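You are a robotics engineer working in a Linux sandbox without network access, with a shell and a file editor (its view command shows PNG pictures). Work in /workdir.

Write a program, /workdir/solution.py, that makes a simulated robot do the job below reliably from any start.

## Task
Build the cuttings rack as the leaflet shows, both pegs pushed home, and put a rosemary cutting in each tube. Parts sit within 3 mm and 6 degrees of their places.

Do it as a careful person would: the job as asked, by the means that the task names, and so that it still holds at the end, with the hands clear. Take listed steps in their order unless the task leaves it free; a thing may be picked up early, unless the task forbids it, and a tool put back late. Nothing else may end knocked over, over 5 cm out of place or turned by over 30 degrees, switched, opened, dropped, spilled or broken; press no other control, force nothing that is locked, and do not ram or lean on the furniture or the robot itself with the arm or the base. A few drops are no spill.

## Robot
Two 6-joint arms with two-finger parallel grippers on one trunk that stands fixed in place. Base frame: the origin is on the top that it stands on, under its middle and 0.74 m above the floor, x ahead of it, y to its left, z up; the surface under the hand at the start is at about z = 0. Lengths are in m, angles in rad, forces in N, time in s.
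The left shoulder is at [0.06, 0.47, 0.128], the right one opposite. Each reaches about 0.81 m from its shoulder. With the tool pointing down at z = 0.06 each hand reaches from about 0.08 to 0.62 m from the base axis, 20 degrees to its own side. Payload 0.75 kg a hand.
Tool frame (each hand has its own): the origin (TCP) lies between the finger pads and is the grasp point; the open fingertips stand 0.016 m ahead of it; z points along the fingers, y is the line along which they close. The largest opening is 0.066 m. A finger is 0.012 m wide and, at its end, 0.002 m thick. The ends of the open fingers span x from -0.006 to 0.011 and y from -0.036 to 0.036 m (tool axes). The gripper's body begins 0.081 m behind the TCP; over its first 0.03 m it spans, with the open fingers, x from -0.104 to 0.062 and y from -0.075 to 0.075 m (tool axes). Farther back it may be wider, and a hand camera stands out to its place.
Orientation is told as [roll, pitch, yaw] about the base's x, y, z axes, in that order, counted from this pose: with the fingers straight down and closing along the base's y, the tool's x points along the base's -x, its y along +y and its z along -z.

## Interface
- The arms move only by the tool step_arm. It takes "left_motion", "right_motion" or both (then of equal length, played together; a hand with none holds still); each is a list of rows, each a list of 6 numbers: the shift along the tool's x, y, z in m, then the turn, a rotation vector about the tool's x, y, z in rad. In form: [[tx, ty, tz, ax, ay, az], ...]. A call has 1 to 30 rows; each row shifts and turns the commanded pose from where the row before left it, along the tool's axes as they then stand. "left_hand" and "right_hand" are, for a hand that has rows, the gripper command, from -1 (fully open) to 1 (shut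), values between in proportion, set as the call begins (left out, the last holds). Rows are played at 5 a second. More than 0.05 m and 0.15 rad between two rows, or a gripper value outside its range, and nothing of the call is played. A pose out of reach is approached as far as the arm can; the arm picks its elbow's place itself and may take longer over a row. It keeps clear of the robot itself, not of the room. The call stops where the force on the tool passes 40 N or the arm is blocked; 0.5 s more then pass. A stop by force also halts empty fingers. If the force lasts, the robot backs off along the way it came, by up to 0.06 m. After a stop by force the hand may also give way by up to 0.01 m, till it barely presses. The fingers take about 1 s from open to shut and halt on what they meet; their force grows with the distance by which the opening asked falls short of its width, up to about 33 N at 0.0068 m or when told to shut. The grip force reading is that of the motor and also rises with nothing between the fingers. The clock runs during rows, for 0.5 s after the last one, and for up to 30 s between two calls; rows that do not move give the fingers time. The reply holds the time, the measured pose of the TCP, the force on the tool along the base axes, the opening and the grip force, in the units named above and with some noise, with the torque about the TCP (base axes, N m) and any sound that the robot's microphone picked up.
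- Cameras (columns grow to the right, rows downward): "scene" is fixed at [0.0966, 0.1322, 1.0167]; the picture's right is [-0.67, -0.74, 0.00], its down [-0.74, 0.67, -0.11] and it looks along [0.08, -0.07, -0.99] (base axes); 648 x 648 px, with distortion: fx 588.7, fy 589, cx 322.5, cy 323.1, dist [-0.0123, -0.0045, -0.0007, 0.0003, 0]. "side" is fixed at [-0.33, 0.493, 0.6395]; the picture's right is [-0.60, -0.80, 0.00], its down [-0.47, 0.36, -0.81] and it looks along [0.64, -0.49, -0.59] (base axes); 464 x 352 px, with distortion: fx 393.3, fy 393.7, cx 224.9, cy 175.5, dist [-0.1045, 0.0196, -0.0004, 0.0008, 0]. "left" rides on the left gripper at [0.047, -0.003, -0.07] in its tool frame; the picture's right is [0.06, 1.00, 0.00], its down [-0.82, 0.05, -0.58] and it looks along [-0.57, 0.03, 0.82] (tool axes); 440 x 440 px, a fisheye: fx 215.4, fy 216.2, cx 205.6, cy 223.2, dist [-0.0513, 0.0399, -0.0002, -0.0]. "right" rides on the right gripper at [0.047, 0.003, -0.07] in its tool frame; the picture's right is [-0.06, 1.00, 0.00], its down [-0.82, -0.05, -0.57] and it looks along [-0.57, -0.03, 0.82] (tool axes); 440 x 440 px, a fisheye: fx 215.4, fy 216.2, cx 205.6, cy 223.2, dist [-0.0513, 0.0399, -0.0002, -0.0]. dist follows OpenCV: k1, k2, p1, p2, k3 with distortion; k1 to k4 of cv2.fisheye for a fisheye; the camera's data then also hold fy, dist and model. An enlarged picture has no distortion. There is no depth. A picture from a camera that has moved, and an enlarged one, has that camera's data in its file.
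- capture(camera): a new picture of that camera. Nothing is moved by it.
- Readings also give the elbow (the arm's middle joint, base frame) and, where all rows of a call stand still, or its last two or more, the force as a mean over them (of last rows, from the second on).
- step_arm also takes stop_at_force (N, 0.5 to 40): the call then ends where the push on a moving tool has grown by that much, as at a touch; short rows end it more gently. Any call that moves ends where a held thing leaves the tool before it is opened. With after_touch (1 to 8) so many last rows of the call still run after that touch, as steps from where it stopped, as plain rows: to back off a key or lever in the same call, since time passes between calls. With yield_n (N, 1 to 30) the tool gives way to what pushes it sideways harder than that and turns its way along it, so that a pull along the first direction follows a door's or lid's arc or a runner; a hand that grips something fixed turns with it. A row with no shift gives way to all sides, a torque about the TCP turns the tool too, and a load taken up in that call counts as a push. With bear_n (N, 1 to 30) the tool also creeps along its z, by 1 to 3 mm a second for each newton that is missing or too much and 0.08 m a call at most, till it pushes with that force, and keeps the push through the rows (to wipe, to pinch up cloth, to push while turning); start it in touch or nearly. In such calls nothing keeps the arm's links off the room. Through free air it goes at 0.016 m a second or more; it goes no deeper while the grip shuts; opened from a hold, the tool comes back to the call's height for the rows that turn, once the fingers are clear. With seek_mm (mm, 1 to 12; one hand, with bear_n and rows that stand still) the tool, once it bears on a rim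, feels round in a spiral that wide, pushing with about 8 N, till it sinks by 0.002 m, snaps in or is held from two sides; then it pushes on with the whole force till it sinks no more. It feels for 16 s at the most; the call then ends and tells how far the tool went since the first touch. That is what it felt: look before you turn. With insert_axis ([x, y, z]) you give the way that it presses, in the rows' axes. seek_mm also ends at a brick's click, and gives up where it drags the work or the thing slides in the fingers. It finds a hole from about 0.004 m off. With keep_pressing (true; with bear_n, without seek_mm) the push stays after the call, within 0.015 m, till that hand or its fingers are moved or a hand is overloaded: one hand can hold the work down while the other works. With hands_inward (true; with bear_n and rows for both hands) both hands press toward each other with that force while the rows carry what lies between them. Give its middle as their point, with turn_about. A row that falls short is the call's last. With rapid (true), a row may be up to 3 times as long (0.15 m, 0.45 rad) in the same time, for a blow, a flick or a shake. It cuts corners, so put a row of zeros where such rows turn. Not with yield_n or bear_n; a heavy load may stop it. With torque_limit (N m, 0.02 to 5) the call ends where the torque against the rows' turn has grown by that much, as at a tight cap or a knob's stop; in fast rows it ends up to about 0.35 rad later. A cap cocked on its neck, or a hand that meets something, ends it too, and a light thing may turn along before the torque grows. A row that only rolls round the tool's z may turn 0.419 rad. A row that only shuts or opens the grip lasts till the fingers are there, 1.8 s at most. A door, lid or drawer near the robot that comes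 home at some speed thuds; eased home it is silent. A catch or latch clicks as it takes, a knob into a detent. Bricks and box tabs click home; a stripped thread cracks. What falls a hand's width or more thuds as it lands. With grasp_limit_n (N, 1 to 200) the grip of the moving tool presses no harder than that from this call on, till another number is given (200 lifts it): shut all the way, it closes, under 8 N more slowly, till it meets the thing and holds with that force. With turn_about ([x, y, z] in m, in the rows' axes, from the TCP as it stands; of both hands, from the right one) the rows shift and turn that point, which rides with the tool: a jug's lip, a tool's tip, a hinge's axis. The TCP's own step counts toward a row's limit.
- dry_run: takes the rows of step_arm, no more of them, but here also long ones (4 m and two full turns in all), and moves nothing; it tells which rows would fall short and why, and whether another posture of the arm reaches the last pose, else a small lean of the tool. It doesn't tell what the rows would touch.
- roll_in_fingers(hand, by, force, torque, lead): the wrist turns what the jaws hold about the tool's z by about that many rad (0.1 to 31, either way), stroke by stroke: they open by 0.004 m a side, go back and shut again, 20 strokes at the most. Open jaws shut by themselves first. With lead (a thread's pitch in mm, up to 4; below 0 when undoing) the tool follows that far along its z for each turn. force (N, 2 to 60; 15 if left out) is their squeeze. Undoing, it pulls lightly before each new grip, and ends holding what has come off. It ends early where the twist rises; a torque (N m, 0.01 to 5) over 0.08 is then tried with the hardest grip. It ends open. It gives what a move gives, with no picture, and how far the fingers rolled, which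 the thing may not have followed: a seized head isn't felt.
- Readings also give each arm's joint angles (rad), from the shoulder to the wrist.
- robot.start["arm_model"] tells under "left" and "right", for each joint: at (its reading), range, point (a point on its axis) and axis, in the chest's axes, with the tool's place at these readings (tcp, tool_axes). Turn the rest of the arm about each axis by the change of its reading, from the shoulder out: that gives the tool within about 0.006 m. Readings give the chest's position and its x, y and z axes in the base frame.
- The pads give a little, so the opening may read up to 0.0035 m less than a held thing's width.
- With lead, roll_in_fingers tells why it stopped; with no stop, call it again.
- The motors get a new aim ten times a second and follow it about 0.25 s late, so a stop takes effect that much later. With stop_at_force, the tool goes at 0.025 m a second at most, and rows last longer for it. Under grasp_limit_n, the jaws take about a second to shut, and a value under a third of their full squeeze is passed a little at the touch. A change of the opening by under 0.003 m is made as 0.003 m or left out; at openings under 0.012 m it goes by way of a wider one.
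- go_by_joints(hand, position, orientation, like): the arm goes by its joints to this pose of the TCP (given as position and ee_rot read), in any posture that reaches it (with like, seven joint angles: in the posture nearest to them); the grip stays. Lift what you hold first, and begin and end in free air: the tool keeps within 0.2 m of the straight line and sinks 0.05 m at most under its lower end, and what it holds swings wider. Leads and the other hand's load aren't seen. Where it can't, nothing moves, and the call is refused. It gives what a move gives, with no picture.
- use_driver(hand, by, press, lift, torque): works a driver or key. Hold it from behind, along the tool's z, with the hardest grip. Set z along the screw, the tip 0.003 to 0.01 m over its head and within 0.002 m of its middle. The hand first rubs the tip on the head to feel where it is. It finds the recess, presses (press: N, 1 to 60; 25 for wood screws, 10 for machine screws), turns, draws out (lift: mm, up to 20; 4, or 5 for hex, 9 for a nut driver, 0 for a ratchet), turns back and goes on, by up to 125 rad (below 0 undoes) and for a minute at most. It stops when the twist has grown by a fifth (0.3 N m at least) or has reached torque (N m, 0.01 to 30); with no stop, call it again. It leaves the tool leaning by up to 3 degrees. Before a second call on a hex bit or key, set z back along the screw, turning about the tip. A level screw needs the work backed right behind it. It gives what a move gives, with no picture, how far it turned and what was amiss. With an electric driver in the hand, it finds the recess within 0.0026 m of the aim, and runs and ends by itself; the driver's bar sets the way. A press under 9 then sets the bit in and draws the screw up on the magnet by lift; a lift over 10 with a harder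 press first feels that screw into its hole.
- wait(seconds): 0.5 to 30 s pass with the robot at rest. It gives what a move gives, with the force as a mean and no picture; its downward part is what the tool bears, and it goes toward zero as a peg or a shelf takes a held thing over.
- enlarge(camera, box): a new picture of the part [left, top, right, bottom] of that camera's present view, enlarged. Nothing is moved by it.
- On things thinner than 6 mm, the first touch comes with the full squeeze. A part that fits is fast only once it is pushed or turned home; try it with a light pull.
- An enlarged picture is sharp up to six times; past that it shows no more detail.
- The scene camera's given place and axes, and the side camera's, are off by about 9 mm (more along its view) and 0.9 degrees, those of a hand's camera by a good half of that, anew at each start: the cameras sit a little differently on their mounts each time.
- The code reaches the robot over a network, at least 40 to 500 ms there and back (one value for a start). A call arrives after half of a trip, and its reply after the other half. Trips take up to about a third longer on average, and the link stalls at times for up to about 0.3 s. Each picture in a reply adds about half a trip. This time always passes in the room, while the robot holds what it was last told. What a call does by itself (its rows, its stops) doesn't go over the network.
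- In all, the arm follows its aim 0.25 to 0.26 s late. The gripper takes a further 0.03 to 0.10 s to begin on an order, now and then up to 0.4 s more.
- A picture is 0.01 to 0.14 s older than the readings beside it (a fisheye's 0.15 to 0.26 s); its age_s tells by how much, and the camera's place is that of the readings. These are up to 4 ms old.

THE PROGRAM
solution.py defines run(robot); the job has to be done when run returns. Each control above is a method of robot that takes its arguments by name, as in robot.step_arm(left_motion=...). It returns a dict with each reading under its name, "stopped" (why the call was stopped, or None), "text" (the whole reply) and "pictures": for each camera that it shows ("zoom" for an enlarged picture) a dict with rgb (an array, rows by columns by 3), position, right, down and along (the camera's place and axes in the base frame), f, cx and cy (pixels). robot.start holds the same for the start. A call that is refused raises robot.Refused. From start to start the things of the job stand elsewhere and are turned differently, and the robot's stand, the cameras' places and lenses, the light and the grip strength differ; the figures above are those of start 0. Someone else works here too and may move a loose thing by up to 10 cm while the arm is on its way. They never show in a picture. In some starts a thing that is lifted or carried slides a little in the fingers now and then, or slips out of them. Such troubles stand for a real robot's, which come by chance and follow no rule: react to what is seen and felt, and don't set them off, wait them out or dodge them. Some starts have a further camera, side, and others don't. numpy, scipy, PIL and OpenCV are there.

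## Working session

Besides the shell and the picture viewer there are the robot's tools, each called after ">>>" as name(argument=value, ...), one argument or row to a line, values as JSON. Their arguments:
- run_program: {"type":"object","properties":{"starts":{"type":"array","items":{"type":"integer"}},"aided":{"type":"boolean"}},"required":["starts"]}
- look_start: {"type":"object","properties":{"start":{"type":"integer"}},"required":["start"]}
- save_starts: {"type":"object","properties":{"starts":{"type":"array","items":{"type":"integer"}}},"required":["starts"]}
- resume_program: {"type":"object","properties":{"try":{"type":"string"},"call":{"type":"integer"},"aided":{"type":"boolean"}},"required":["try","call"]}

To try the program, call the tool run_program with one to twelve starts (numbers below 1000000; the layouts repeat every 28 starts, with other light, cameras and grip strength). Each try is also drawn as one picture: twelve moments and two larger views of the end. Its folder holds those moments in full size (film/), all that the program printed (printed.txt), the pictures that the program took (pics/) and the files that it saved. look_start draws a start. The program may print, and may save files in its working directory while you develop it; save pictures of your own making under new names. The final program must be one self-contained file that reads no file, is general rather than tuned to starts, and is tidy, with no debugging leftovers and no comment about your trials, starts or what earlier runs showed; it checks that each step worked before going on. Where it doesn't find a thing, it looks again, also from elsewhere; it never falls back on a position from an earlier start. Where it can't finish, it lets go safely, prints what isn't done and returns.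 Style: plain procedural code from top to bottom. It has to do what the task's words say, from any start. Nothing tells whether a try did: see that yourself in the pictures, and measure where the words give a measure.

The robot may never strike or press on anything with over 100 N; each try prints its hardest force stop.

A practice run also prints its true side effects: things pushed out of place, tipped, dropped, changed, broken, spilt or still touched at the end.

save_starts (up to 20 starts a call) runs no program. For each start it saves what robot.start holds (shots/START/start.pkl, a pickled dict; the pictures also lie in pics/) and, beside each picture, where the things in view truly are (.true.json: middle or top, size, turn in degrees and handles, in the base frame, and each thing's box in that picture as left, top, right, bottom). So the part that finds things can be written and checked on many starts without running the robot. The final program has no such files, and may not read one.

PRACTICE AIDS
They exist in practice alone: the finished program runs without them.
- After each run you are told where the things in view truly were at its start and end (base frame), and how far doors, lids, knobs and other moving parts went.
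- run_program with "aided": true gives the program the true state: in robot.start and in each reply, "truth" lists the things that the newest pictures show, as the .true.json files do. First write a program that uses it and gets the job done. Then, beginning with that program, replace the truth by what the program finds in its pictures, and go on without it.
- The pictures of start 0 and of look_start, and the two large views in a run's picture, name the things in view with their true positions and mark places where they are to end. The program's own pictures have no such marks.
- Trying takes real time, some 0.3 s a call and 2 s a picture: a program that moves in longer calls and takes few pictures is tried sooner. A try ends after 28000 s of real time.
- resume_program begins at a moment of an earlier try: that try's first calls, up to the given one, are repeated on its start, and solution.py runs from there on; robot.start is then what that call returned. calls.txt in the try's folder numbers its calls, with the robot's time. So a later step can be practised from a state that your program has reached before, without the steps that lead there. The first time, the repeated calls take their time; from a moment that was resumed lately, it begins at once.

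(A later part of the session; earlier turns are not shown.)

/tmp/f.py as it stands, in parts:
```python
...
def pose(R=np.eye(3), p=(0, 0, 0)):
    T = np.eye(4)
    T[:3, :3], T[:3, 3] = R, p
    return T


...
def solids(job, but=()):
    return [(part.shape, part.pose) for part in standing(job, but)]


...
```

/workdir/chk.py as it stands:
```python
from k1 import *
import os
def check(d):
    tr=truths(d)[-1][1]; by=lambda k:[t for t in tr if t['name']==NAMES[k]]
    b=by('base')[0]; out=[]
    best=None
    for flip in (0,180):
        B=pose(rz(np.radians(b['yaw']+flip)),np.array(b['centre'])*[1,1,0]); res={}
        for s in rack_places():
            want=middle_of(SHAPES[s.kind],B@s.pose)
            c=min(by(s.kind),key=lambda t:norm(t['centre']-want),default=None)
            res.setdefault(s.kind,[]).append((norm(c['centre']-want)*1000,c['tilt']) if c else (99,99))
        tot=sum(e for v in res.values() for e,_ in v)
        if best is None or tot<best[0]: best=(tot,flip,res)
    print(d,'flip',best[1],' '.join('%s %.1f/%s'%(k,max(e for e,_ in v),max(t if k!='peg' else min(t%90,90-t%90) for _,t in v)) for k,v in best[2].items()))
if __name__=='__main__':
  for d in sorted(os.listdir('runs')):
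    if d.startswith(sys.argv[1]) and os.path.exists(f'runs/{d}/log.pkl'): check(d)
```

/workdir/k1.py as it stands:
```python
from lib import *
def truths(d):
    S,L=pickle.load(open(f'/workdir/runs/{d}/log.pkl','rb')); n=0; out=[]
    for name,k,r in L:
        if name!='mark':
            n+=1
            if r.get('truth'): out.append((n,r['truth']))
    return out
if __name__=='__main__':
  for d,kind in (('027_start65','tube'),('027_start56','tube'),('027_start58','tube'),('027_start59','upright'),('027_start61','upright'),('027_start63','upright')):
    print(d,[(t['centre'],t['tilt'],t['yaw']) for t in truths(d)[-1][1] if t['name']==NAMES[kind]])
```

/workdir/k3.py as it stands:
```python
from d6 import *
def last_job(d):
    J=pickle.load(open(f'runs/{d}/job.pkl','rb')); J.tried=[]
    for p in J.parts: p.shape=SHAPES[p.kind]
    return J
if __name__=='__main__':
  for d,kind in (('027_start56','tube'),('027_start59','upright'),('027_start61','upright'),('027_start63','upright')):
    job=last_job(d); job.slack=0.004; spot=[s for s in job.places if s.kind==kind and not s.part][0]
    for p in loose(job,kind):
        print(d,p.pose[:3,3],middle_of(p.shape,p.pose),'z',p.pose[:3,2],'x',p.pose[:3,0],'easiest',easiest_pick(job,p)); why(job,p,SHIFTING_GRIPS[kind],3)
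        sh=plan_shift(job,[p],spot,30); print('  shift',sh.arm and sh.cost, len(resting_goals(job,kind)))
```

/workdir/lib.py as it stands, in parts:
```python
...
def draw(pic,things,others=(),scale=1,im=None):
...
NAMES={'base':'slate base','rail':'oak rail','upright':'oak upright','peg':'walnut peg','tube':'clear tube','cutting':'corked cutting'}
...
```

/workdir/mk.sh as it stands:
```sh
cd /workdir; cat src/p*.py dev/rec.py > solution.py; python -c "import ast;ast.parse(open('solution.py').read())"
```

```bash
cd /workdir && awk '$1>=725 && $1<=745' runs/033_start121/debug.txt | cut -c1-150; grep -n -B1 -A3 "plan cutting" runs/033_start121/debug.txt | grep plan; awk '/plan rail/{f=1} /plan peg/{f=0} f' runs/033_start121/debug.txt | cut -c1-130 | sed -n 7,62p
```

```text
726 t1321 rack 0.74 337 [ 0.04  0.17  0.09  0.   -0.    0.07]
726 t1321 seat cutting [0.6, 0.47, 0.43] [0.12 0.26 0.54] [ 0.02 -0.   -0.  ]
726 t1321 plan cutting 0.00 right 5.90 90.00 ('right', np.float64(0.91399788254363), 29.0, array([ 3.5,  0. , 11.5]))
729 t1334 look cutting 0.74 [-0.32 -0.03  0.12] [-0.04 -0.   -0.14]
732 t1338 look cutting 0.74 [ 0.24  0.01 -0.08] [-0.04 -0.   -0.03]
735 t1344 arrive [ 0.2  -1.39 -0.62]
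736 t1346 closed 27.80
738 t1348 grip cutting [0.82, 0.83] [-0.26 -0.03 -1.19] [ 0.03  0.35 -0.12]
740 t1355 grip cutting [0.81, 0.81] [ 0.19  0.05 -0.27] [ 0.01  0.12 -0.04]
628:616 t1089 plan cutting 0.00 right 0.87 75.00 None
674:666 t1201 plan cutting 0.00 right 2.00 75.00 None
696:697 t1264 plan cutting 0.00 right 1.40 45.00 None
718:726 t1321 plan cutting 0.00 right 5.90 90.00 ('right', np.float64(0.91399788254363), 29.0, array([ 3.5,  0. , 11.5]))
726:748 t1367 plan cutting 0.00 right 0.51 75.00 None
129 t284 grip rail [0.88, 0.88] [0.04 0.02 0.02] [ 0.09 -0.   -0.02]
129 t284 rack 0.74 101 [-0.85 -0.39 -0.21 -0.    0.   -0.03]
129 t284 taker 0.00 0 [0. 0. 0. 0. 0. 0.]
130 t286 bring 49.00 F [ 0.   -0.15  5.74] [6.25 0.34] [ 7.55  3.77 -0.4 ]
131 t286 grip rail [0.89, 0.89] [ 0.   -0.01 -0.  ] [ 0.02 -0.01  0.  ]
131 t286 rack 0.72 110 [ 0.1   0.25  0.05  0.   -0.    0.05]
131 t286 taker 0.00 0 [0. 0. 0. 0. 0. 0.]
132 t289 bring 44.00 F [ 0.24 -1.05  3.29] [4.21 1.2 ] [0.88 0.67 0.9 ]
133 t290 bring 40.00 F [ 0.01 -0.22  0.68] [1.6  0.39] [ 1.3  -0.01  1.7 ]
134 t292 bring 34.00 T [0.24 0.48 0.16] [0.77 0.66] [1.23 0.3  0.6 ]
135 t294 bring 30.00 T [0.04 0.35 1.05] [1.41 0.64] [ 2.22 -0.15  1.  ]
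136 t294 grip rail [0.88, 0.88] [-0.01  0.01 -0.  ] [-0.   -0.03  0.01]
137 t296 bring 24.00 T [-0.39  0.23 -0.56] [-0.27  0.68] [1.96 0.63 0.8 ]
138 t297 bring 20.00 T [-0.56  0.28  0.04] [0.58 0.76] [2.34 1.34 1.7 ]
139 t297 grip rail [0.86, 0.86] [ 0.01 -0.01  0.  ] [-0.   -0.01  0.02]
140 t299 bring 13.00 T [ 0.84 -0.32  2.23] [2.85 1.04] [0.01 1.3  3.3 ]
141 t299 grip rail [0.89, 0.89] [ 0.01 -0.   -0.01] [ 0.05 -0.43  0.  ]
141 t299 caught rail 16.81
142 t302 bring 29.00 T [-0.87  0.42 -0.71] [-0.26  1.21] [-0.68 -0.42 -5.2 ]
143 t303 bring 24.00 F [ 0.64 -0.19 -0.11] [0.07 0.76] [-1.4   0.54  0.1 ]
144 t305 bring 20.00 F [-0.1  -0.26  0.78] [0.96 0.42] [5.28 2.11 0.8 ]
145 t307 bring 13.00 T [-0.37 -0.59  0.65] [1.33 0.73] [2.69 0.97 2.  ]
146 t307 grip rail [0.87, 0.87] [-0.01  0.01  0.02] [-0.01  1.84  0.11]
146 t307 caught rail 16.97
147 t309 bring 29.00 T [-1.81 -0.39 -2.07] [-1.38  1.93] [ 2.41 -0.27 -3.8 ]
148 t310 bring 24.00 F [-0.34  0.   -0.59] [-0.4   0.35] [1.61 1.01 0.9 ]
149 t312 bring 20.00 F [0.11 0.07 0.  ] [0.18 0.17] [2.13 0.74 1.2 ]
150 t314 bring 13.00 T [0.15 0.18 2.09] [2.65 0.28] [2.08 1.77 2.3 ]
151 t314 grip rail [0.88, 0.88] [ 0.02 -0.01 -0.05] [ 0.04 -0.47  0.05]
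151 t314 caught rail 16.71
152 t316 bring 29.00 T [-0.64 -0.42 -1.01] [-0.71  0.9 ] [-0.49 -0.54 -4.6 ]
153 t318 bring 24.00 F [-0.57 -0.34  0.47] [0.54 0.72] [0.71 0.56 0.7 ]
154 t319 bring 20.00 F [-0.39 -0.73 -1.41] [-0.62  0.88] [-1.23 -0.3   0.2 ]
155 t321 bring 13.00 T [ 2.41 -0.13  3.95] [4.91 2.42] [1.36 0.85 8.6 ]
156 t321 grip rail [0.87, 0.87] [ 0.01 -0.02 -0.02] [0.1  0.4  0.04]
156 t321 caught rail 17.06
157 t323 bring 29.00 T [-0.12  0.68 -0.43] [-0.39  1.43] [ 0.16 -0.25 -6.2 ]
158 t325 bring 24.00 F [1.42 0.27 0.87] [1.44 1.49] [1.51 0.23 2.1 ]
159 t327 bring 20.00 F [ 0.13  1.08 -0.04] [0.03 1.55] [-0.51 -0.32  0.3 ]
160 t328 bring 29.00 F [0.54 0.05 1.79] [2.61 0.68] [-1.11  0.84 -5.6 ]
161 t330 bring 24.00 F [-0.46  0.64 -1.33] [-1.01  0.91] [ 4.64  1.25 -0.3 ]
162 t332 bring 20.00 F [ 0.6   0.19 -0.66] [-0.11  0.7 ] [-1.63  0.16  0.8 ]
163 t333 bring 13.00 T [-0.14 -0.2   0.54] [1.35 0.38] [2.13 1.68 4.6 ]
164 t333 grip rail [0.89, 0.89] [-0.01  0.02 -0.  ] [0.02 1.8  0.07]
164 t333 caught rail 16.67
165 t335 bring 29.00 T [-0.9   0.75  1.87] [1.96 1.28] [ 0.98  0.14 -3.3 ]
166 t337 bring 24.00 F [0.67 0.34 1.83] [1.97 0.84] [0.24 0.74 5.8 ]
167 t339 bring 20.00 F [ 0.02 -0.28 -0.16] [0.12 0.35] [1.64 1.14 2.2 ]
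168 t340 bring 13.00 T [1.27 0.14 4.02] [5.93 1.3 ] [ 1.01  0.27 10.3 ]
169 t340 grip rail [0.87, 0.88] [ 0.02 -0.   -0.12] [0.08 0.84 0.05]
169 t340 caught rail 17.21
170 t343 bring 29.00 T [-2.38 -0.75 -1.73] [-0.69  2.51] [ 0.34 -1.68 -6.  ]
171 t344 bring 24.00 F [-1.71  0.26 -0.54] [-0.45  1.74] [ 1.3  -0.96  1.1 ]
172 t346 bring 20.00 F [ 0.49 -0.16 -0.77] [-0.69  0.54] [-1.04 -0.41 -0.5 ]
173 t347 bring 13.00 T [-0.53 -0.9  -0.77] [-0.35  1.08] [0.73 1.28 0.3 ]
174 t347 grip rail [0.9, 0.9] [ 0.   -0.   -0.02] [ 0.04 -0.27  0.01]
```

```bash
cd /workdir && cp -r src src_bak8 && sh mk.sh
```

```text
(no output)
```

>>> run_program(
  starts=[124,125,126,127,128,129,130,131],
  aided=true,
)

```text
start 124: the program ran to its end; ended at 1143 s after 637 calls; force stops 0; side effects: none; picture: runs/034_start124/film.png
truly, at the start (base frame, m): slate base middle [0.172, 0.194, 0.012], turned 134.0 degrees; oak rail middle [0.388, 0.195, 0.008], turned 81.0 degrees; oak upright middle [0.376, 0.415, 0.081], turned -90.0 degrees; walnut peg middle [0.24, 0.432, 0.05], turned -87.0 degrees; clear tube middle [0.226, 0.475, 0.067], turned -90.0 degrees; clear tube middle [0.286, 0.475, 0.067], turned -90.0 degrees; clear tube middle [0.346, 0.475, 0.067], turned -90.0 degrees; clear tube middle [0.406, 0.475, 0.067], turned -90.0 degrees; oak upright middle [0.376, -0.015, 0.091], turned -90.0 degrees; walnut peg middle [0.255, -0.018, 0.06], turned -87.0 degrees; corked cutting middle [0.085, -0.028, 0.015], turned 8.0 degrees; corked cutting middle [0.286, -0.075, 0.055], turned -90.0 degrees; corked cutting middle [0.549, -0.038, 0.015], turned -106.0 degrees; corked cutting middle [0.176, -0.162, 0.015], turned -125.0 degrees; waterer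 leaflet middle [0.593, -0.55, 0.133], turned -90.0 degrees; tank lid middle [0.439, -0.385, 0.015], turned -90.0 degrees
truly, at the end (base frame, m): slate base middle [0.172, 0.193, 0.012], turned 134.0 degrees; oak rail middle [0.172, 0.193, 0.092], turned 134.0 degrees; oak upright middle [0.259, 0.103, 0.065], turned 134.0 degrees; walnut peg middle [0.095, 0.293, 0.104], turned 134.0 degrees; clear tube middle [0.117, 0.249, 0.071], turned -129.0 degrees; clear tube middle [0.153, 0.212, 0.071], turned -151.0 degrees; clear tube middle [0.19, 0.175, 0.071], turned -151.0 degrees; clear tube middle [0.227, 0.138, 0.071], turned -151.0 degrees; oak upright middle [0.085, 0.283, 0.065], turned -46.0 degrees; walnut peg middle [0.268, 0.112, 0.104], turned 134.0 degrees; corked cutting middle [0.153, 0.212, 0.138], turned -151.0 degrees; corked cutting middle [0.227, 0.138, 0.138], turned -91.0 degrees; corked cutting middle [0.19, 0.175, 0.138], turned 176.0 degrees; corked cutting middle [0.117, 0.249, 0.138], turned 94.0 degrees; potted herb middle [0.224, -0.725, 0.042], turned -90.0 degrees; waterer base middle [0.309, -0.55, 0.022], turned -90.0 degrees
Setback: the cutting is not where it was
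The rack is built and planted.
t 1142.7 4153

start 125: the program ran to its end; ended at 1312 s after 694 calls; force stops 0; side effects: none; picture: runs/034_start125/film.png
truly, at the start (base frame, m): slate base middle [0.196, -0.013, 0.012], turned 70.0 degrees; oak rail middle [0.355, 0.009, 0.008], turned -96.0 degrees; oak upright middle [0.376, 0.215, 0.081], turned -90.0 degrees; walnut peg middle [0.277, 0.232, 0.05], turned -95.0 degrees; clear tube middle [0.226, 0.275, 0.067], turned -90.0 degrees; clear tube middle [0.286, 0.275, 0.067], turned -90.0 degrees; clear tube middle [0.346, 0.275, 0.067], turned -90.0 degrees; clear tube middle [0.406, 0.275, 0.067], turned -90.0 degrees; oak upright middle [0.376, -0.215, 0.091], turned -90.0 degrees; walnut peg middle [0.289, -0.233, 0.06], turned -108.0 degrees; corked cutting middle [0.023, -0.28, 0.015], turned 156.0 degrees; corked cutting middle [0.143, -0.254, 0.015], turned -171.0 degrees; corked cutting middle [0.324, -0.33, 0.015], turned 57.0 degrees; corked cutting middle [0.429, -0.345, 0.014], turned -131.0 degrees; water tank middle [0.399, -0.405, 0.05], turned -90.0 degrees; rack leaflet middle [0.565, 0.058, 0.133], turned -94.0 degrees
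truly, at the end (base frame, m): slate base middle [0.196, -0.013, 0.012], turned 70.0 degrees; oak rail middle [0.195, -0.012, 0.092], turned -110.0 degrees; oak upright middle [0.239, 0.105, 0.065], turned -110.0 degrees; walnut peg middle [0.251, 0.101, 0.104], turned 70.0 degrees; clear tube middle [0.224, 0.061, 0.071], turned -95.0 degrees; clear tube middle [0.188, -0.037, 0.071], turned -125.0 degrees; clear tube middle [0.168, -0.086, 0.071], turned -110.0 degrees; clear tube middle [0.204, 0.012, 0.071], turned -142.0 degrees; oak upright middle [0.152, -0.13, 0.065], turned 70.0 degrees; walnut peg middle [0.165, -0.134, 0.104], turned 70.0 degrees; corked cutting middle [0.223, 0.06, 0.138], turned -110.0 degrees; corked cutting middle [0.205, 0.013, 0.138], turned -115.0 degrees; corked cutting middle [0.169, -0.086, 0.138], turned 67.0 degrees; corked cutting middle [0.187, -0.037, 0.138], turned 104.0 degrees; pipe cross middle [0.284, -0.515, 0.021], turned -90.0 degrees; waterer base middle [0.309, -0.75, 0.022], turned -90.0 degrees
Setback: the fingers did not get round the peg
The rack is built and planted.
t 1312.0 4583

start 126: the program ran to its end; ended at 1281 s after 712 calls; force stops 0; side effects: none; picture: runs/034_start126/film.png
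truly, at the start (base frame, m): slate base middle [0.135, 0.068, 0.012], turned 98.0 degrees; oak rail middle [0.363, 0.019, 0.008], turned -79.0 degrees; oak upright middle [0.376, 0.215, 0.081], turned -90.0 degrees; walnut peg middle [0.269, 0.218, 0.05], turned -94.0 degrees; clear tube middle [0.226, 0.275, 0.067], turned -90.0 degrees; clear tube middle [0.286, 0.275, 0.067], turned -90.0 degrees; clear tube middle [0.346, 0.275, 0.067], turned -90.0 degrees; clear tube middle [0.406, 0.275, 0.067], turned -90.0 degrees; oak upright middle [0.376, -0.215, 0.091], turned -90.0 degrees; walnut peg middle [0.289, -0.23, 0.06], turned -74.0 degrees; corked cutting middle [0.106, -0.159, 0.015], turned 108.0 degrees; corked cutting middle [0.102, -0.341, 0.015], turned -125.0 degrees; corked cutting middle [0.269, -0.347, 0.015], turned 42.0 degrees; corked cutting middle [0.167, -0.262, 0.015], turned -33.0 degrees; rack leaflet middle [0.553, -0.089, 0.133], turned -86.0 degrees; water tank middle [0.399, -0.405, 0.05], turned -90.0 degrees
truly, at the end (base frame, m): slate base middle [0.135, 0.068, 0.012], turned 98.0 degrees; oak rail middle [0.134, 0.067, 0.092], turned -82.0 degrees; oak upright middle [0.117, 0.191, 0.065], turned -82.0 degrees; walnut peg middle [0.129, 0.193, 0.104], turned 98.0 degrees; clear tube middle [0.137, 0.041, 0.071], turned -127.0 degrees; clear tube middle [0.123, 0.146, 0.071], turned -127.0 degrees; clear tube middle [0.146, -0.01, 0.071], turned -142.0 degrees; clear tube middle [0.131, 0.094, 0.071], turned -142.0 degrees; oak upright middle [0.152, -0.056, 0.065], turned -82.0 degrees; walnut peg middle [0.165, -0.054, 0.104], turned 98.0 degrees; corked cutting middle [0.13, 0.094, 0.138], turned -142.0 degrees; corked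 cutting middle [0.146, -0.009, 0.138], turned -144.0 degrees; corked cutting middle [0.124, 0.146, 0.138], turned -142.0 degrees; corked cutting middle [0.137, 0.041, 0.138], turned -163.0 degrees; pipe cross middle [0.284, -0.515, 0.021], turned -90.0 degrees; waterer base middle [0.309, -0.75, 0.022], turned -90.0 degrees
The rack is built and planted.
t 1280.4 4470

start 127: the program ran to its end; ended at 1712 s after 842 calls; force stops 0; side effects: none; picture: runs/034_start127/film.png
truly, at the start (base frame, m): slate base middle [0.165, 0.076, 0.012], turned -106.0 degrees; oak rail middle [0.345, 0.085, 0.008], turned -100.0 degrees; oak upright middle [0.376, 0.315, 0.081], turned -90.0 degrees; walnut peg middle [0.254, 0.32, 0.05], turned -85.0 degrees; clear tube middle [0.226, 0.375, 0.067], turned -90.0 degrees; clear tube middle [0.286, 0.375, 0.067], turned -90.0 degrees; clear tube middle [0.346, 0.375, 0.067], turned -90.0 degrees; clear tube middle [0.406, 0.375, 0.067], turned -90.0 degrees; oak upright middle [0.376, -0.115, 0.091], turned -90.0 degrees; walnut peg middle [0.276, -0.135, 0.06], turned -82.0 degrees; corked cutting middle [0.209, -0.265, 0.015], turned -9.0 degrees; corked cutting middle [0.159, -0.152, 0.015], turned -28.0 degrees; corked cutting middle [0.041, -0.219, 0.015], turned -105.0 degrees; corked cutting middle [0.423, -0.237, 0.015], turned 86.0 degrees; rack leaflet middle [0.59, 0.146, 0.133], turned -85.0 degrees; water tank middle [0.399, -0.305, 0.05], turned -90.0 degrees
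truly, at the end (base frame, m): slate base middle [0.165, 0.076, 0.012], turned -106.0 degrees; oak rail middle [0.166, 0.076, 0.092], turned -106.0 degrees; oak upright middle [0.201, 0.196, 0.065], turned -106.0 degrees; walnut peg middle [0.188, 0.2, 0.104], turned -106.0 degrees; clear tube middle [0.187, 0.15, 0.071], turned -137.0 degrees; clear tube middle [0.158, 0.051, 0.071], turned -135.0 degrees; clear tube middle [0.172, 0.101, 0.071], turned -151.0 degrees; clear tube middle [0.144, 0.001, 0.071], turned -152.0 degrees; oak upright middle [0.13, -0.044, 0.065], turned 74.0 degrees; walnut peg middle [0.117, -0.04, 0.104], turned -106.0 degrees; corked cutting middle [0.173, 0.101, 0.138], turned -103.0 degrees; corked cutting middle [0.158, 0.051, 0.138], turned -136.0 degrees; corked cutting middle [0.188, 0.151, 0.138], turned -167.0 degrees; corked cutting middle [0.143, 0.001, 0.138], turned -125.0 degrees; waterer base middle [0.309, -0.65, 0.022], turned -90.0 degrees; pipe cross middle [0.284, -0.415, 0.021], turned -90.0 degrees
Setback: the tube does not go in
Setback: the tube cannot be set in from this grip
The rack is built and planted.
t 1711.7 6351

start 128: the program ran to its end; ended at 1615 s after 808 calls; force stops 0; side effects: none; picture: runs/034_start128/film.png
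truly, at the start (base frame, m): slate base middle [0.168, 0.006, 0.012], turned 111.0 degrees; oak rail middle [0.386, 0.0, 0.008], turned -90.0 degrees; oak upright middle [0.376, 0.215, 0.081], turned -90.0 degrees; walnut peg middle [0.29, 0.224, 0.05], turned -84.0 degrees; clear tube middle [0.226, 0.275, 0.067], turned -90.0 degrees; clear tube middle [0.286, 0.275, 0.067], turned -90.0 degrees; clear tube middle [0.346, 0.275, 0.067], turned -90.0 degrees; clear tube middle [0.406, 0.275, 0.067], turned -90.0 degrees; oak upright middle [0.376, -0.215, 0.091], turned -90.0 degrees; walnut peg middle [0.284, -0.233, 0.06], turned -105.0 degrees; corked cutting middle [0.295, -0.318, 0.015], turned -87.0 degrees; corked cutting middle [0.312, 0.003, 0.015], turned -50.0 degrees; corked cutting middle [0.135, -0.231, 0.015], turned 155.0 degrees; corked cutting middle [0.457, -0.268, 0.015], turned 21.0 degrees; rack leaflet middle [0.56, 0.025, 0.133], turned -96.0 degrees; water tank middle [0.399, -0.405, 0.05], turned -90.0 degrees
truly, at the end (base frame, m): slate base middle [0.168, 0.006, 0.012], turned 111.0 degrees; oak rail middle [0.168, 0.006, 0.092], turned -69.0 degrees; oak upright middle [0.123, 0.122, 0.065], turned 111.0 degrees; walnut peg middle [0.135, 0.128, 0.104], turned 111.0 degrees; clear tube middle [0.158, 0.03, 0.071], turned -129.0 degrees; clear tube middle [0.139, 0.078, 0.071], turned -112.0 degrees; clear tube middle [0.177, -0.019, 0.071], turned -129.0 degrees; clear tube middle [0.196, -0.067, 0.071], turned -159.0 degrees; oak upright middle [0.213, -0.111, 0.065], turned -69.0 degrees; walnut peg middle [0.225, -0.106, 0.104], turned 111.0 degrees; corked cutting middle [0.177, -0.019, 0.138], turned 141.0 degrees;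 corked cutting middle [0.14, 0.078, 0.138], turned -82.0 degrees; corked cutting middle [0.158, 0.029, 0.138], turned -103.0 degrees; corked cutting middle [0.196, -0.067, 0.138], turned 123.0 degrees; pipe cross middle [0.284, -0.515, 0.021], turned -90.0 degrees; waterer base middle [0.309, -0.75, 0.022], turned -90.0 degrees
Setback: the peg is not where it was
Setback: the left arm was stopped: stopped in row 9 (left hand): the held thing left the tool; the commanded pose is now the measured one
Setback: the cutting is not where it was
The rack is built and planted.
t 1614.9 5483

start 129: the program ran to its end; ended at 1471 s after 804 calls; force stops 0; side effects: none; picture: runs/034_start129/film.png
truly, at the start (base frame, m): slate base middle [0.296, 0.108, 0.012], turned -78.0 degrees; oak rail middle [0.418, 0.111, 0.008], turned -89.0 degrees; oak upright middle [0.376, 0.315, 0.081], turned -90.0 degrees; walnut peg middle [0.26, 0.313, 0.05], turned 83.0 degrees; clear tube middle [0.226, 0.375, 0.067], turned -90.0 degrees; clear tube middle [0.286, 0.375, 0.067], turned -90.0 degrees; clear tube middle [0.346, 0.375, 0.067], turned -90.0 degrees; clear tube middle [0.406, 0.375, 0.067], turned -90.0 degrees; oak upright middle [0.376, -0.115, 0.091], turned -90.0 degrees; walnut peg middle [0.238, -0.117, 0.06], turned -89.0 degrees; corked cutting middle [0.5, -0.187, 0.015], turned 140.0 degrees; corked cutting middle [0.158, -0.063, 0.015], turned -105.0 degrees; corked cutting middle [0.057, -0.19, 0.015], turned 68.0 degrees; corked cutting middle [0.289, -0.22, 0.015], turned -106.0 degrees; rack leaflet middle [0.58, 0.125, 0.133], turned -88.0 degrees; water tank middle [0.399, -0.305, 0.05], turned -90.0 degrees
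truly, at the end (base frame, m): slate base middle [0.296, 0.108, 0.012], turned -78.0 degrees; oak rail middle [0.296, 0.108, 0.092], turned -78.0 degrees; oak upright middle [0.269, 0.23, 0.065], turned -78.0 degrees; walnut peg middle [0.256, 0.227, 0.104], turned -77.0 degrees; clear tube middle [0.279, 0.184, 0.071], turned -107.0 degrees; clear tube middle [0.29, 0.132, 0.071], turned -123.0 degrees; clear tube middle [0.302, 0.083, 0.071], turned -138.0 degrees; clear tube middle [0.312, 0.032, 0.071], turned -138.0 degrees; oak upright middle [0.322, -0.014, 0.065], turned -78.0 degrees; walnut peg middle [0.309, -0.017, 0.104], turned -78.0 degrees; corked cutting middle [0.302, 0.083, 0.138], turned 106.0 degrees; corked cutting middle [0.279, 0.184, 0.138], turned -39.0 degrees; corked cutting middle [0.29, 0.132, 0.138], turned 118.0 degrees; corked cutting middle [0.313, 0.032, 0.138], turned 135.0 degrees; waterer base middle [0.309, -0.65, 0.022], turned -90.0 degrees; pipe cross middle [0.284, -0.415, 0.021], turned -90.0 degrees
Setback: the cutting cannot be put down from this grip
Setback: the cutting cannot be set in from this grip
Setback: the cutting cannot be set in from this grip
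The rack is built and planted.
t 1471.2 5375

start 130: the program ran to its end; ended at 1542 s after 708 calls; force stops 0; side effects: none; picture: runs/034_start130/film.png
truly, at the start (base frame, m): slate base middle [0.214, 0.038, 0.012], turned -93.0 degrees; oak rail middle [0.376, 0.066, 0.008], turned -95.0 degrees; oak upright middle [0.326, 0.265, 0.081], turned -90.0 degrees; walnut peg middle [0.221, 0.273, 0.05], turned -97.0 degrees; clear tube middle [0.176, 0.325, 0.067], turned -90.0 degrees; clear tube middle [0.236, 0.325, 0.067], turned -90.0 degrees; clear tube middle [0.296, 0.325, 0.067], turned -90.0 degrees; clear tube middle [0.356, 0.325, 0.067], turned -90.0 degrees; oak upright middle [0.326, -0.165, 0.091], turned -90.0 degrees; walnut peg middle [0.236, -0.183, 0.06], turned -92.0 degrees; corked cutting middle [0.091, 0.083, 0.015], turned 125.0 degrees; corked cutting middle [0.241, -0.275, 0.014], turned 67.0 degrees; corked cutting middle [0.065, -0.108, 0.015], turned 13.0 degrees; corked cutting middle [0.517, -0.199, 0.015], turned 179.0 degrees; tank strainer middle [0.384, -0.445, 0.016], turned -90.0 degrees; tank lid middle [0.389, -0.535, 0.015], turned -90.0 degrees
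truly, at the end (base frame, m): slate base middle [0.214, 0.038, 0.012], turned -93.0 degrees; oak rail middle [0.215, 0.038, 0.092], turned -93.0 degrees; oak upright middle [0.221, 0.163, 0.065], turned -93.0 degrees; walnut peg middle [0.208, 0.163, 0.104], turned -93.0 degrees; clear tube middle [0.218, 0.116, 0.071], turned -137.0 degrees; clear tube middle [0.215, 0.065, 0.071], turned -123.0 degrees; clear tube middle [0.213, 0.012, 0.071], turned -132.0 degrees; clear tube middle [0.209, -0.04, 0.071], turned -138.0 degrees; oak upright middle [0.208, -0.087, 0.065], turned -93.0 degrees; walnut peg middle [0.195, -0.086, 0.104], turned -93.0 degrees; corked cutting middle [0.213, 0.013, 0.138], turned -119.0 degrees; corked cutting middle [0.21, -0.04, 0.138], turned -112.0 degrees; corked cutting middle [0.218, 0.117, 0.138], turned -163.0 degrees; corked cutting middle [0.215, 0.065, 0.138], turned 119.0 degrees; waterer base middle [0.259, -0.7, 0.022], turned -90.0 degrees; pipe cross middle [0.234, -0.465, 0.021], turned -90.0 degrees
The rack is built and planted.
t 1541.7 5148

start 131: the program ran to its end; ended at 4523 s after 1217 calls; force stops 0; side effects: none; picture: runs/034_start131/film.png
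truly, at the start (base frame, m): slate base middle [0.26, 0.069, 0.012], turned 94.0 degrees; oak rail middle [0.396, 0.099, 0.008], turned 77.0 degrees; oak upright middle [0.376, 0.315, 0.081], turned -90.0 degrees; walnut peg middle [0.295, 0.322, 0.05], turned -81.0 degrees; clear tube middle [0.226, 0.375, 0.067], turned -90.0 degrees; clear tube middle [0.286, 0.375, 0.067], turned -90.0 degrees; clear tube middle [0.346, 0.375, 0.067], turned -90.0 degrees; clear tube middle [0.406, 0.375, 0.067], turned -90.0 degrees; oak upright middle [0.376, -0.115, 0.091], turned -90.0 degrees; walnut peg middle [0.257, -0.113, 0.06], turned 9.0 degrees; corked cutting middle [0.147, 0.169, 0.015], turned 0.0 degrees; corked cutting middle [0.118, -0.002, 0.015], turned -24.0 degrees; corked cutting middle [0.109, -0.259, 0.015], turned -65.0 degrees; corked cutting middle [0.346, -0.24, 0.015], turned -52.0 degrees; rack leaflet middle [0.568, 0.055, 0.133], turned -89.0 degrees; water tank middle [0.399, -0.305, 0.05], turned -90.0 degrees
truly, at the end (base frame, m): slate base middle [0.26, 0.069, 0.012], turned 94.0 degrees; oak rail middle [0.396, 0.099, 0.008], turned 77.0 degrees; oak upright middle [0.27, -0.056, 0.065], turned -85.0 degrees; walnut peg middle [0.295, 0.322, 0.05], turned -81.0 degrees; clear tube middle [0.226, 0.375, 0.067], turned -90.0 degrees; clear tube middle [0.286, 0.375, 0.067], turned -90.0 degrees; clear tube middle [0.346, 0.375, 0.067], turned -90.0 degrees; clear tube middle [0.406, 0.375, 0.067], turned -90.0 degrees; oak upright middle [0.446, -0.115, 0.071], turned -89.0 degrees; walnut peg middle [0.257, -0.113, 0.06], turned 9.0 degrees; corked cutting middle [0.147, 0.169, 0.015], turned 0.0 degrees; corked cutting middle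 [0.118, -0.002, 0.015], turned -24.0 degrees; corked cutting middle [0.109, -0.259, 0.015], turned -65.0 degrees; corked cutting middle [0.346, -0.24, 0.015], turned -52.0 degrees; waterer base middle [0.309, -0.65, 0.022], turned -90.0 degrees; pipe cross middle [0.284, -0.415, 0.021], turned -90.0 degrees
Setback: the upright is not where it was
Setback: the upright is not where it seemed to be
Setback: the upright is not where it was
Setback: the upright is not where it seemed to be
Setback: the upright is not where it seemed to be
Setback: the upright is not where it seemed to be
Setback: the upright is not where it seemed to be
Setback: the upright is not where it was
Setback: the upright is not where it was
Setback: the upright is not where it seemed to be
Setback: the upright is not where it was
Setback: the upright is not where it was
Setback: the upright is not where it was
Setback: the upright is not where it was
Setback: the upright is not where it seemed to be
Setback: the upright is not where it seemed to be
Setback: the upright is not where it seemed to be
Setback: the right arm was stopped: out of reach
Setback: the upright is not where it seemed to be
Setback: the upright is not where it was
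Not done: upright, rail, peg, peg, tube, tube, tube, tube, cutting, cutting, cutting, cutting.
t 4522.4 11193
```

```bash
cd /workdir; python chk.py 034; cat > m6.py <<'E'
from k1 import *
last=None
for n,tr in truths(sys.argv[1]):
    b=[(t['centre'],t['yaw'],t['tilt']) for t in tr if t['name']==NAMES[sys.argv[2]] and t['centre'][0]>0.33 and t['centre'][1]<0]
    if b and b!=last: last=b; print(n,last)
E
python m6.py 034_start131 upright; awk '$1>40 && $1<330' runs/034_start131/debug.txt | grep -v -E "bring|survey (leaflet|rail|tank|peg|tube|cutting)|learn|taker| rack|grip" | cut -c1-140 | awk '!($3=="upright" && $4<0.36)' | head -60
```

```text
034_start124 flip 0 upright 0.5/0 rail 0.0/0 peg 1.6/2 tube 1.5/0 cutting 1.5/0
034_start125 flip 0 upright 1.4/0 rail 1.4/0 peg 1.5/2 tube 1.6/0 cutting 1.6/0
034_start126 flip 0 upright 1.1/0 rail 1.4/0 peg 1.9/2 tube 2.1/0 cutting 2.1/0
034_start127 flip 0 upright 1.6/0 rail 1.0/0 peg 1.6/2 tube 1.2/0 cutting 1.6/0
034_start128 flip 0 upright 0.9/0 rail 0.0/0 peg 1.3/2 tube 1.4/0 cutting 1.5/0
034_start129 flip 0 upright 1.2/0 rail 0.0/0 peg 1.8/2 tube 1.6/0 cutting 1.6/0
034_start130 flip 0 upright 0.8/0 rail 1.0/0 peg 1.3/2 tube 1.2/0 cutting 1.2/0
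034_start131 flip 0 upright 250.4/0 rail 162.6/0 peg 142.2/0 tube 384.4/0 cutting 194.2/90
1 [([0.376, -0.115, 0.091], -90.0, 0)]
111 [([0.376, -0.115, 0.091], -91.0, 0)]
1163 [([0.387, -0.106, 0.095], -91.0, 17)]
1164 [([0.388, -0.106, 0.095], -91.0, 17)]
1166 [([0.446, -0.115, 0.071], -89.0, 119)]
41 t131 letters {-1: [np.float32(1.1581839), np.float32(1.2402016), np.float32(1.1845286), np.float32(1.1302245), np.float32(1.3803387), np.
41 t131 plan upright 0.00 left 0.67 30.00 None
46 t156 look upright 0.79 [-0.18 -0.48  0.11] [-0.15 -0.   -0.12]
49 t160 look upright 0.79 [-0.02 -0.09  0.41] [ 0.05 -0.14 -0.15]
52 t166 arrive [ 0.33  0.12 -0.02]
53 t168 closed 15.20
72 t201 seat upright [0.8, 0.72, 0.55] [-0.25 -0.12 -0.01] [-0.02  0.13 -0.06]
75 t208 upright 0.60 [  -3.09 -140.42    8.23]
75 t208 plan upright 0.00 right 5.30 45.00 ('left', np.float64(1.9536921032601104), 46.0, array([ 3.5,  0. , 14. ]))
78 t224 look upright 0.17 [-2.3   3.47  0.1 ] [ 0.01  0.02 -0.68]
78 t224 setback the upright is not where it was
86 t237 findrack [0.87, 0.4, 0.4, 0.4, 0.4, 0.47, 0.47, 0.34, 0.37] [ 0.51  0.12 -0.07]
95 t276 locate upright 0.00 [ 34.13 536.92 118.53]
105 t306 locate upright 0.00 [283.63 290.34  54.24]
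115 t342 locate upright 0.00 [ 244.28 -115.82   39.22]
126 t385 locate upright 0.00 [ 57.88 416.81  81.37]
126 t385 upright 0.41 [175.7  379.04   7.94]
126 t385 upright 0.39 [ 182.32 -433.99    7.84]
126 t385 upright 0.38 [ 181.88 -515.85    8.11]
126 t385 upright 0.38 [ 182.05 -519.74    8.15]
126 t385 upright 0.37 [300.78 192.25   7.96]
126 t385 upright 0.37 [ 311.05 -531.88    8.1 ]
126 t385 upright 0.36 [ 181.64 -419.14    8.08]
131 t433 seat upright [0.69, 0.63, 0.53] [-0.35 -0.21  0.42] [-0.3   0.07 -0.26]
134 t439 upright 0.36 [356.85 312.22  23.91]
134 t439 upright 0.46 [436.48 -61.17   8.07]
134 t439 upright 0.41 [ 310.27 -222.64    7.84]
134 t439 upright 0.41 [ 200.64 -221.02    7.97]
137 t449 upright 0.39 [367.29 311.44  24.05]
137 t449 upright 0.69 [ 526.56 -265.8     8.14]
137 t449 plan upright 0.00 None 10.00 None None
143 t465 setback the upright is not where it seemed to be
150 t478 findrack [0.86, 0.81, 0.82, 0.4, 0.42, 0.4, 0.42, 0.48, 0.48, 0.36, 0.39, 0.35, 0.38] [ 0.15  0.53 -0.09]
161 t524 locate upright 0.00 [ 239.61 -119.95   52.07]
171 t557 locate upright 0.00 [  94.73 -535.76   92.41]
181 t590 locate upright 0.00 [269.99 293.02  38.43]
190 t613 locate upright 0.44 [344.34 500.58  20.53]
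190 t613 upright 0.41 [175.6  378.99   7.94]
190 t613 upright 0.38 [ 182.31 -432.04    7.88]
190 t613 upright 0.39 [ 181.89 -523.96    7.94]
190 t613 upright 0.38 [ 311.11 -531.88    8.1 ]
190 t613 upright 0.37 [300.69 192.25   7.95]
190 t613 upright 0.37 [ 182.29 -429.44    8.12]
193 t649 seat upright [0.76, 0.69, 0.6] [ 0.1  -0.22 -0.01] [-0.08 -0.06  0.05]
196 t654 upright 0.50 [234.88 311.22   8.03]
196 t654 plan upright 0.00 None 10.00 None ('left', np.float64(0.3813090584917622), 46.0, array([ 3.5,  0. , 14. ]))
199 t668 look upright 0.22 [18.35 -4.16  0.12] [-0.1   0.15 -6.19]
199 t668 setback the upright is not where it was
205 t677 findrack [0.87, 0.82, 0.82, 0.4, 0.41, 0.4, 0.41, 0.49, 0.49, 0.35, 0.35, 0.38, 0.38] [ 0.01 -0.57 -0.4 ]
214 t717 locate upright 0.00 [  4.35 576.7  -14.39]
223 t745 locate upright 0.37 [275.05 282.19  91.19]
234 t783 locate upright 0.00 [ 242.53 -121.79   48.92]
244 t817 locate upright 0.00 [  91.61 -498.74  114.62]
254 t849 locate upright 0.00 [ 10.88 496.86  45.87]
254 t849 upright 0.41 [175.78 378.9    8.03]
254 t849 upright 0.38 [ 181.68 -522.18    7.94]
254 t849 upright 0.37 [ 182.34 -434.2     7.87]
254 t849 upright 0.38 [ 310.98 -531.89    8.1 ]
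254 t849 upright 0.37 [ 182.29 -429.67    8.13]
254 t849 upright 0.37 [ 181.99 -520.08    8.16]
```

```bash
cd /workdir && python - <<'E'
from PIL import Image
im=Image.open('runs/034_start131/film.png'); print(im.size); im.crop((0,600,1280,1000)).resize((1600,500)).save('v/a.png')
E
```

```text
(1280, 1000)
```

View /workdir/v/a.png

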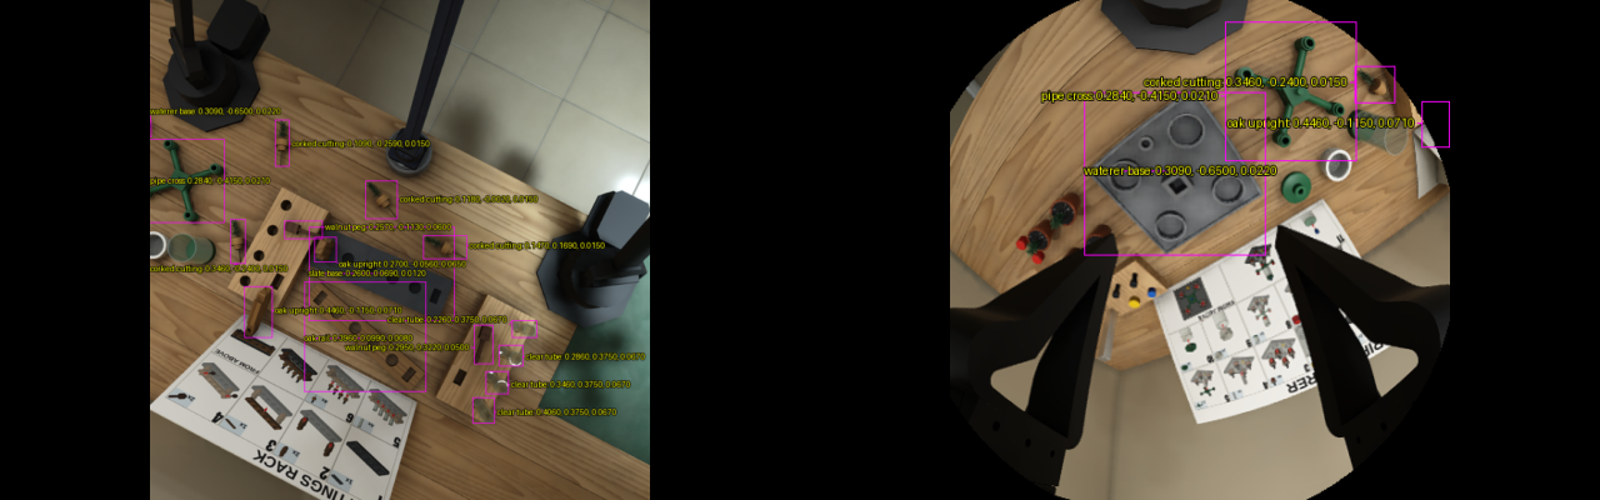

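```bash
cd /workdir && awk '$1<=8' runs/034_start131/debug.txt | cut -c1-100 | awk '$4>0.33' | head -50; cat > m7.py <<'E'
from m4 import *
d='034_start131'; job=last_job(d)
for p in job.parts:
    if p.state!='lost': print(p.kind,p.state,p.pose[:3,3].round(3),round(yaw(p.pose)))
pic=job.first_scene; pic.cache={}
im=draw(pic,solids(job)); cv2.imwrite('v/a.png',im[300:1100,100:1150,::-1])
E
python m7.py
```

```text
8 t12 leaflet 0.90 [561.03  57.02  -7.06]
8 t12 base 0.83 [252.35  68.97 -11.91]
8 t12 cutting holder 0.65 [ 369.69 -144.28  -11.21]
8 t12 tube holder 0.78 [307.1  345.03  -9.81]
8 t12 rail 0.88 [388.32  99.32 -12.11]
8 t12 mast 0.69 [-7.74 -6.08 -0.02]
8 t12 leaflet 0.77 [561.41  53.26   2.4 ]
8 t12 tank 0.71 [ 433.92 -414.07   -0.04]
8 t12 upright 0.80 [367.17 311.54  23.99]
8 t12 upright 0.43 [175.88 378.97   7.98]
8 t12 upright 0.38 [ 181.86 -514.53    8.03]
8 t12 upright 0.36 [ 182.02 -550.76    7.91]
8 t12 upright 0.36 [ 181.79 -432.28    7.98]
8 t12 upright 0.41 [ 258.28 -123.21    7.95]
8 t12 upright 0.39 [ 181.99 -523.92    7.96]
8 t12 upright 0.37 [ 312.16 -530.74    8.05]
8 t12 upright 0.36 [ 182.31 -427.23    7.99]
8 t12 upright 0.35 [349.21  98.78   8.  ]
8 t12 peg 0.86 [274.55 316.19  50.04]
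8 t12 peg 0.86 [274.54 316.18  50.15]
8 t12 peg 0.71 [ 252.82 -128.75   60.01]
8 t12 tube 0.69 [217.29 370.8    4.05]
8 t12 tube 0.67 [337.32 371.18   4.02]
8 t12 tube 0.67 [276.26 371.05   4.06]
8 t12 tube 0.63 [396.51 371.77   4.06]
8 t12 cutting 0.78 [139.43 168.26  14.5 ]
8 t12 cutting 0.75 [ 108.01 -262.67   14.49]
8 t12 cutting 0.72 [113.06  -2.48  14.5 ]
8 t12 cutting 0.63 [ 343.75 -241.33   14.57]
base set [0.252 0.064 0.   ] 95
cutting holder loose [ 0.37  -0.149  0.   ] -90
tube holder loose [0.307 0.341 0.   ] -90
rail loose [0.388 0.095 0.   ] 77
leaflet loose [0.561 0.053 0.002] -89
tank loose [ 0.434 -0.414 -0.   ] 0
upright set [ 0.263 -0.06   0.008] 95
peg loose [0.275 0.316 0.05 ] -66
peg loose [ 0.253 -0.129  0.06 ] 24
tube loose [0.217 0.371 0.004] -90
tube loose [0.337 0.371 0.004] -90
tube loose [0.276 0.371 0.004] -90
tube loose [0.397 0.372 0.004] -90
cutting loose [0.139 0.168 0.015] -88
cutting loose [ 0.108 -0.263  0.014] 26
cutting loose [ 0.113 -0.002  0.015] 67
cutting loose [ 0.344 -0.241  0.015] 38
```

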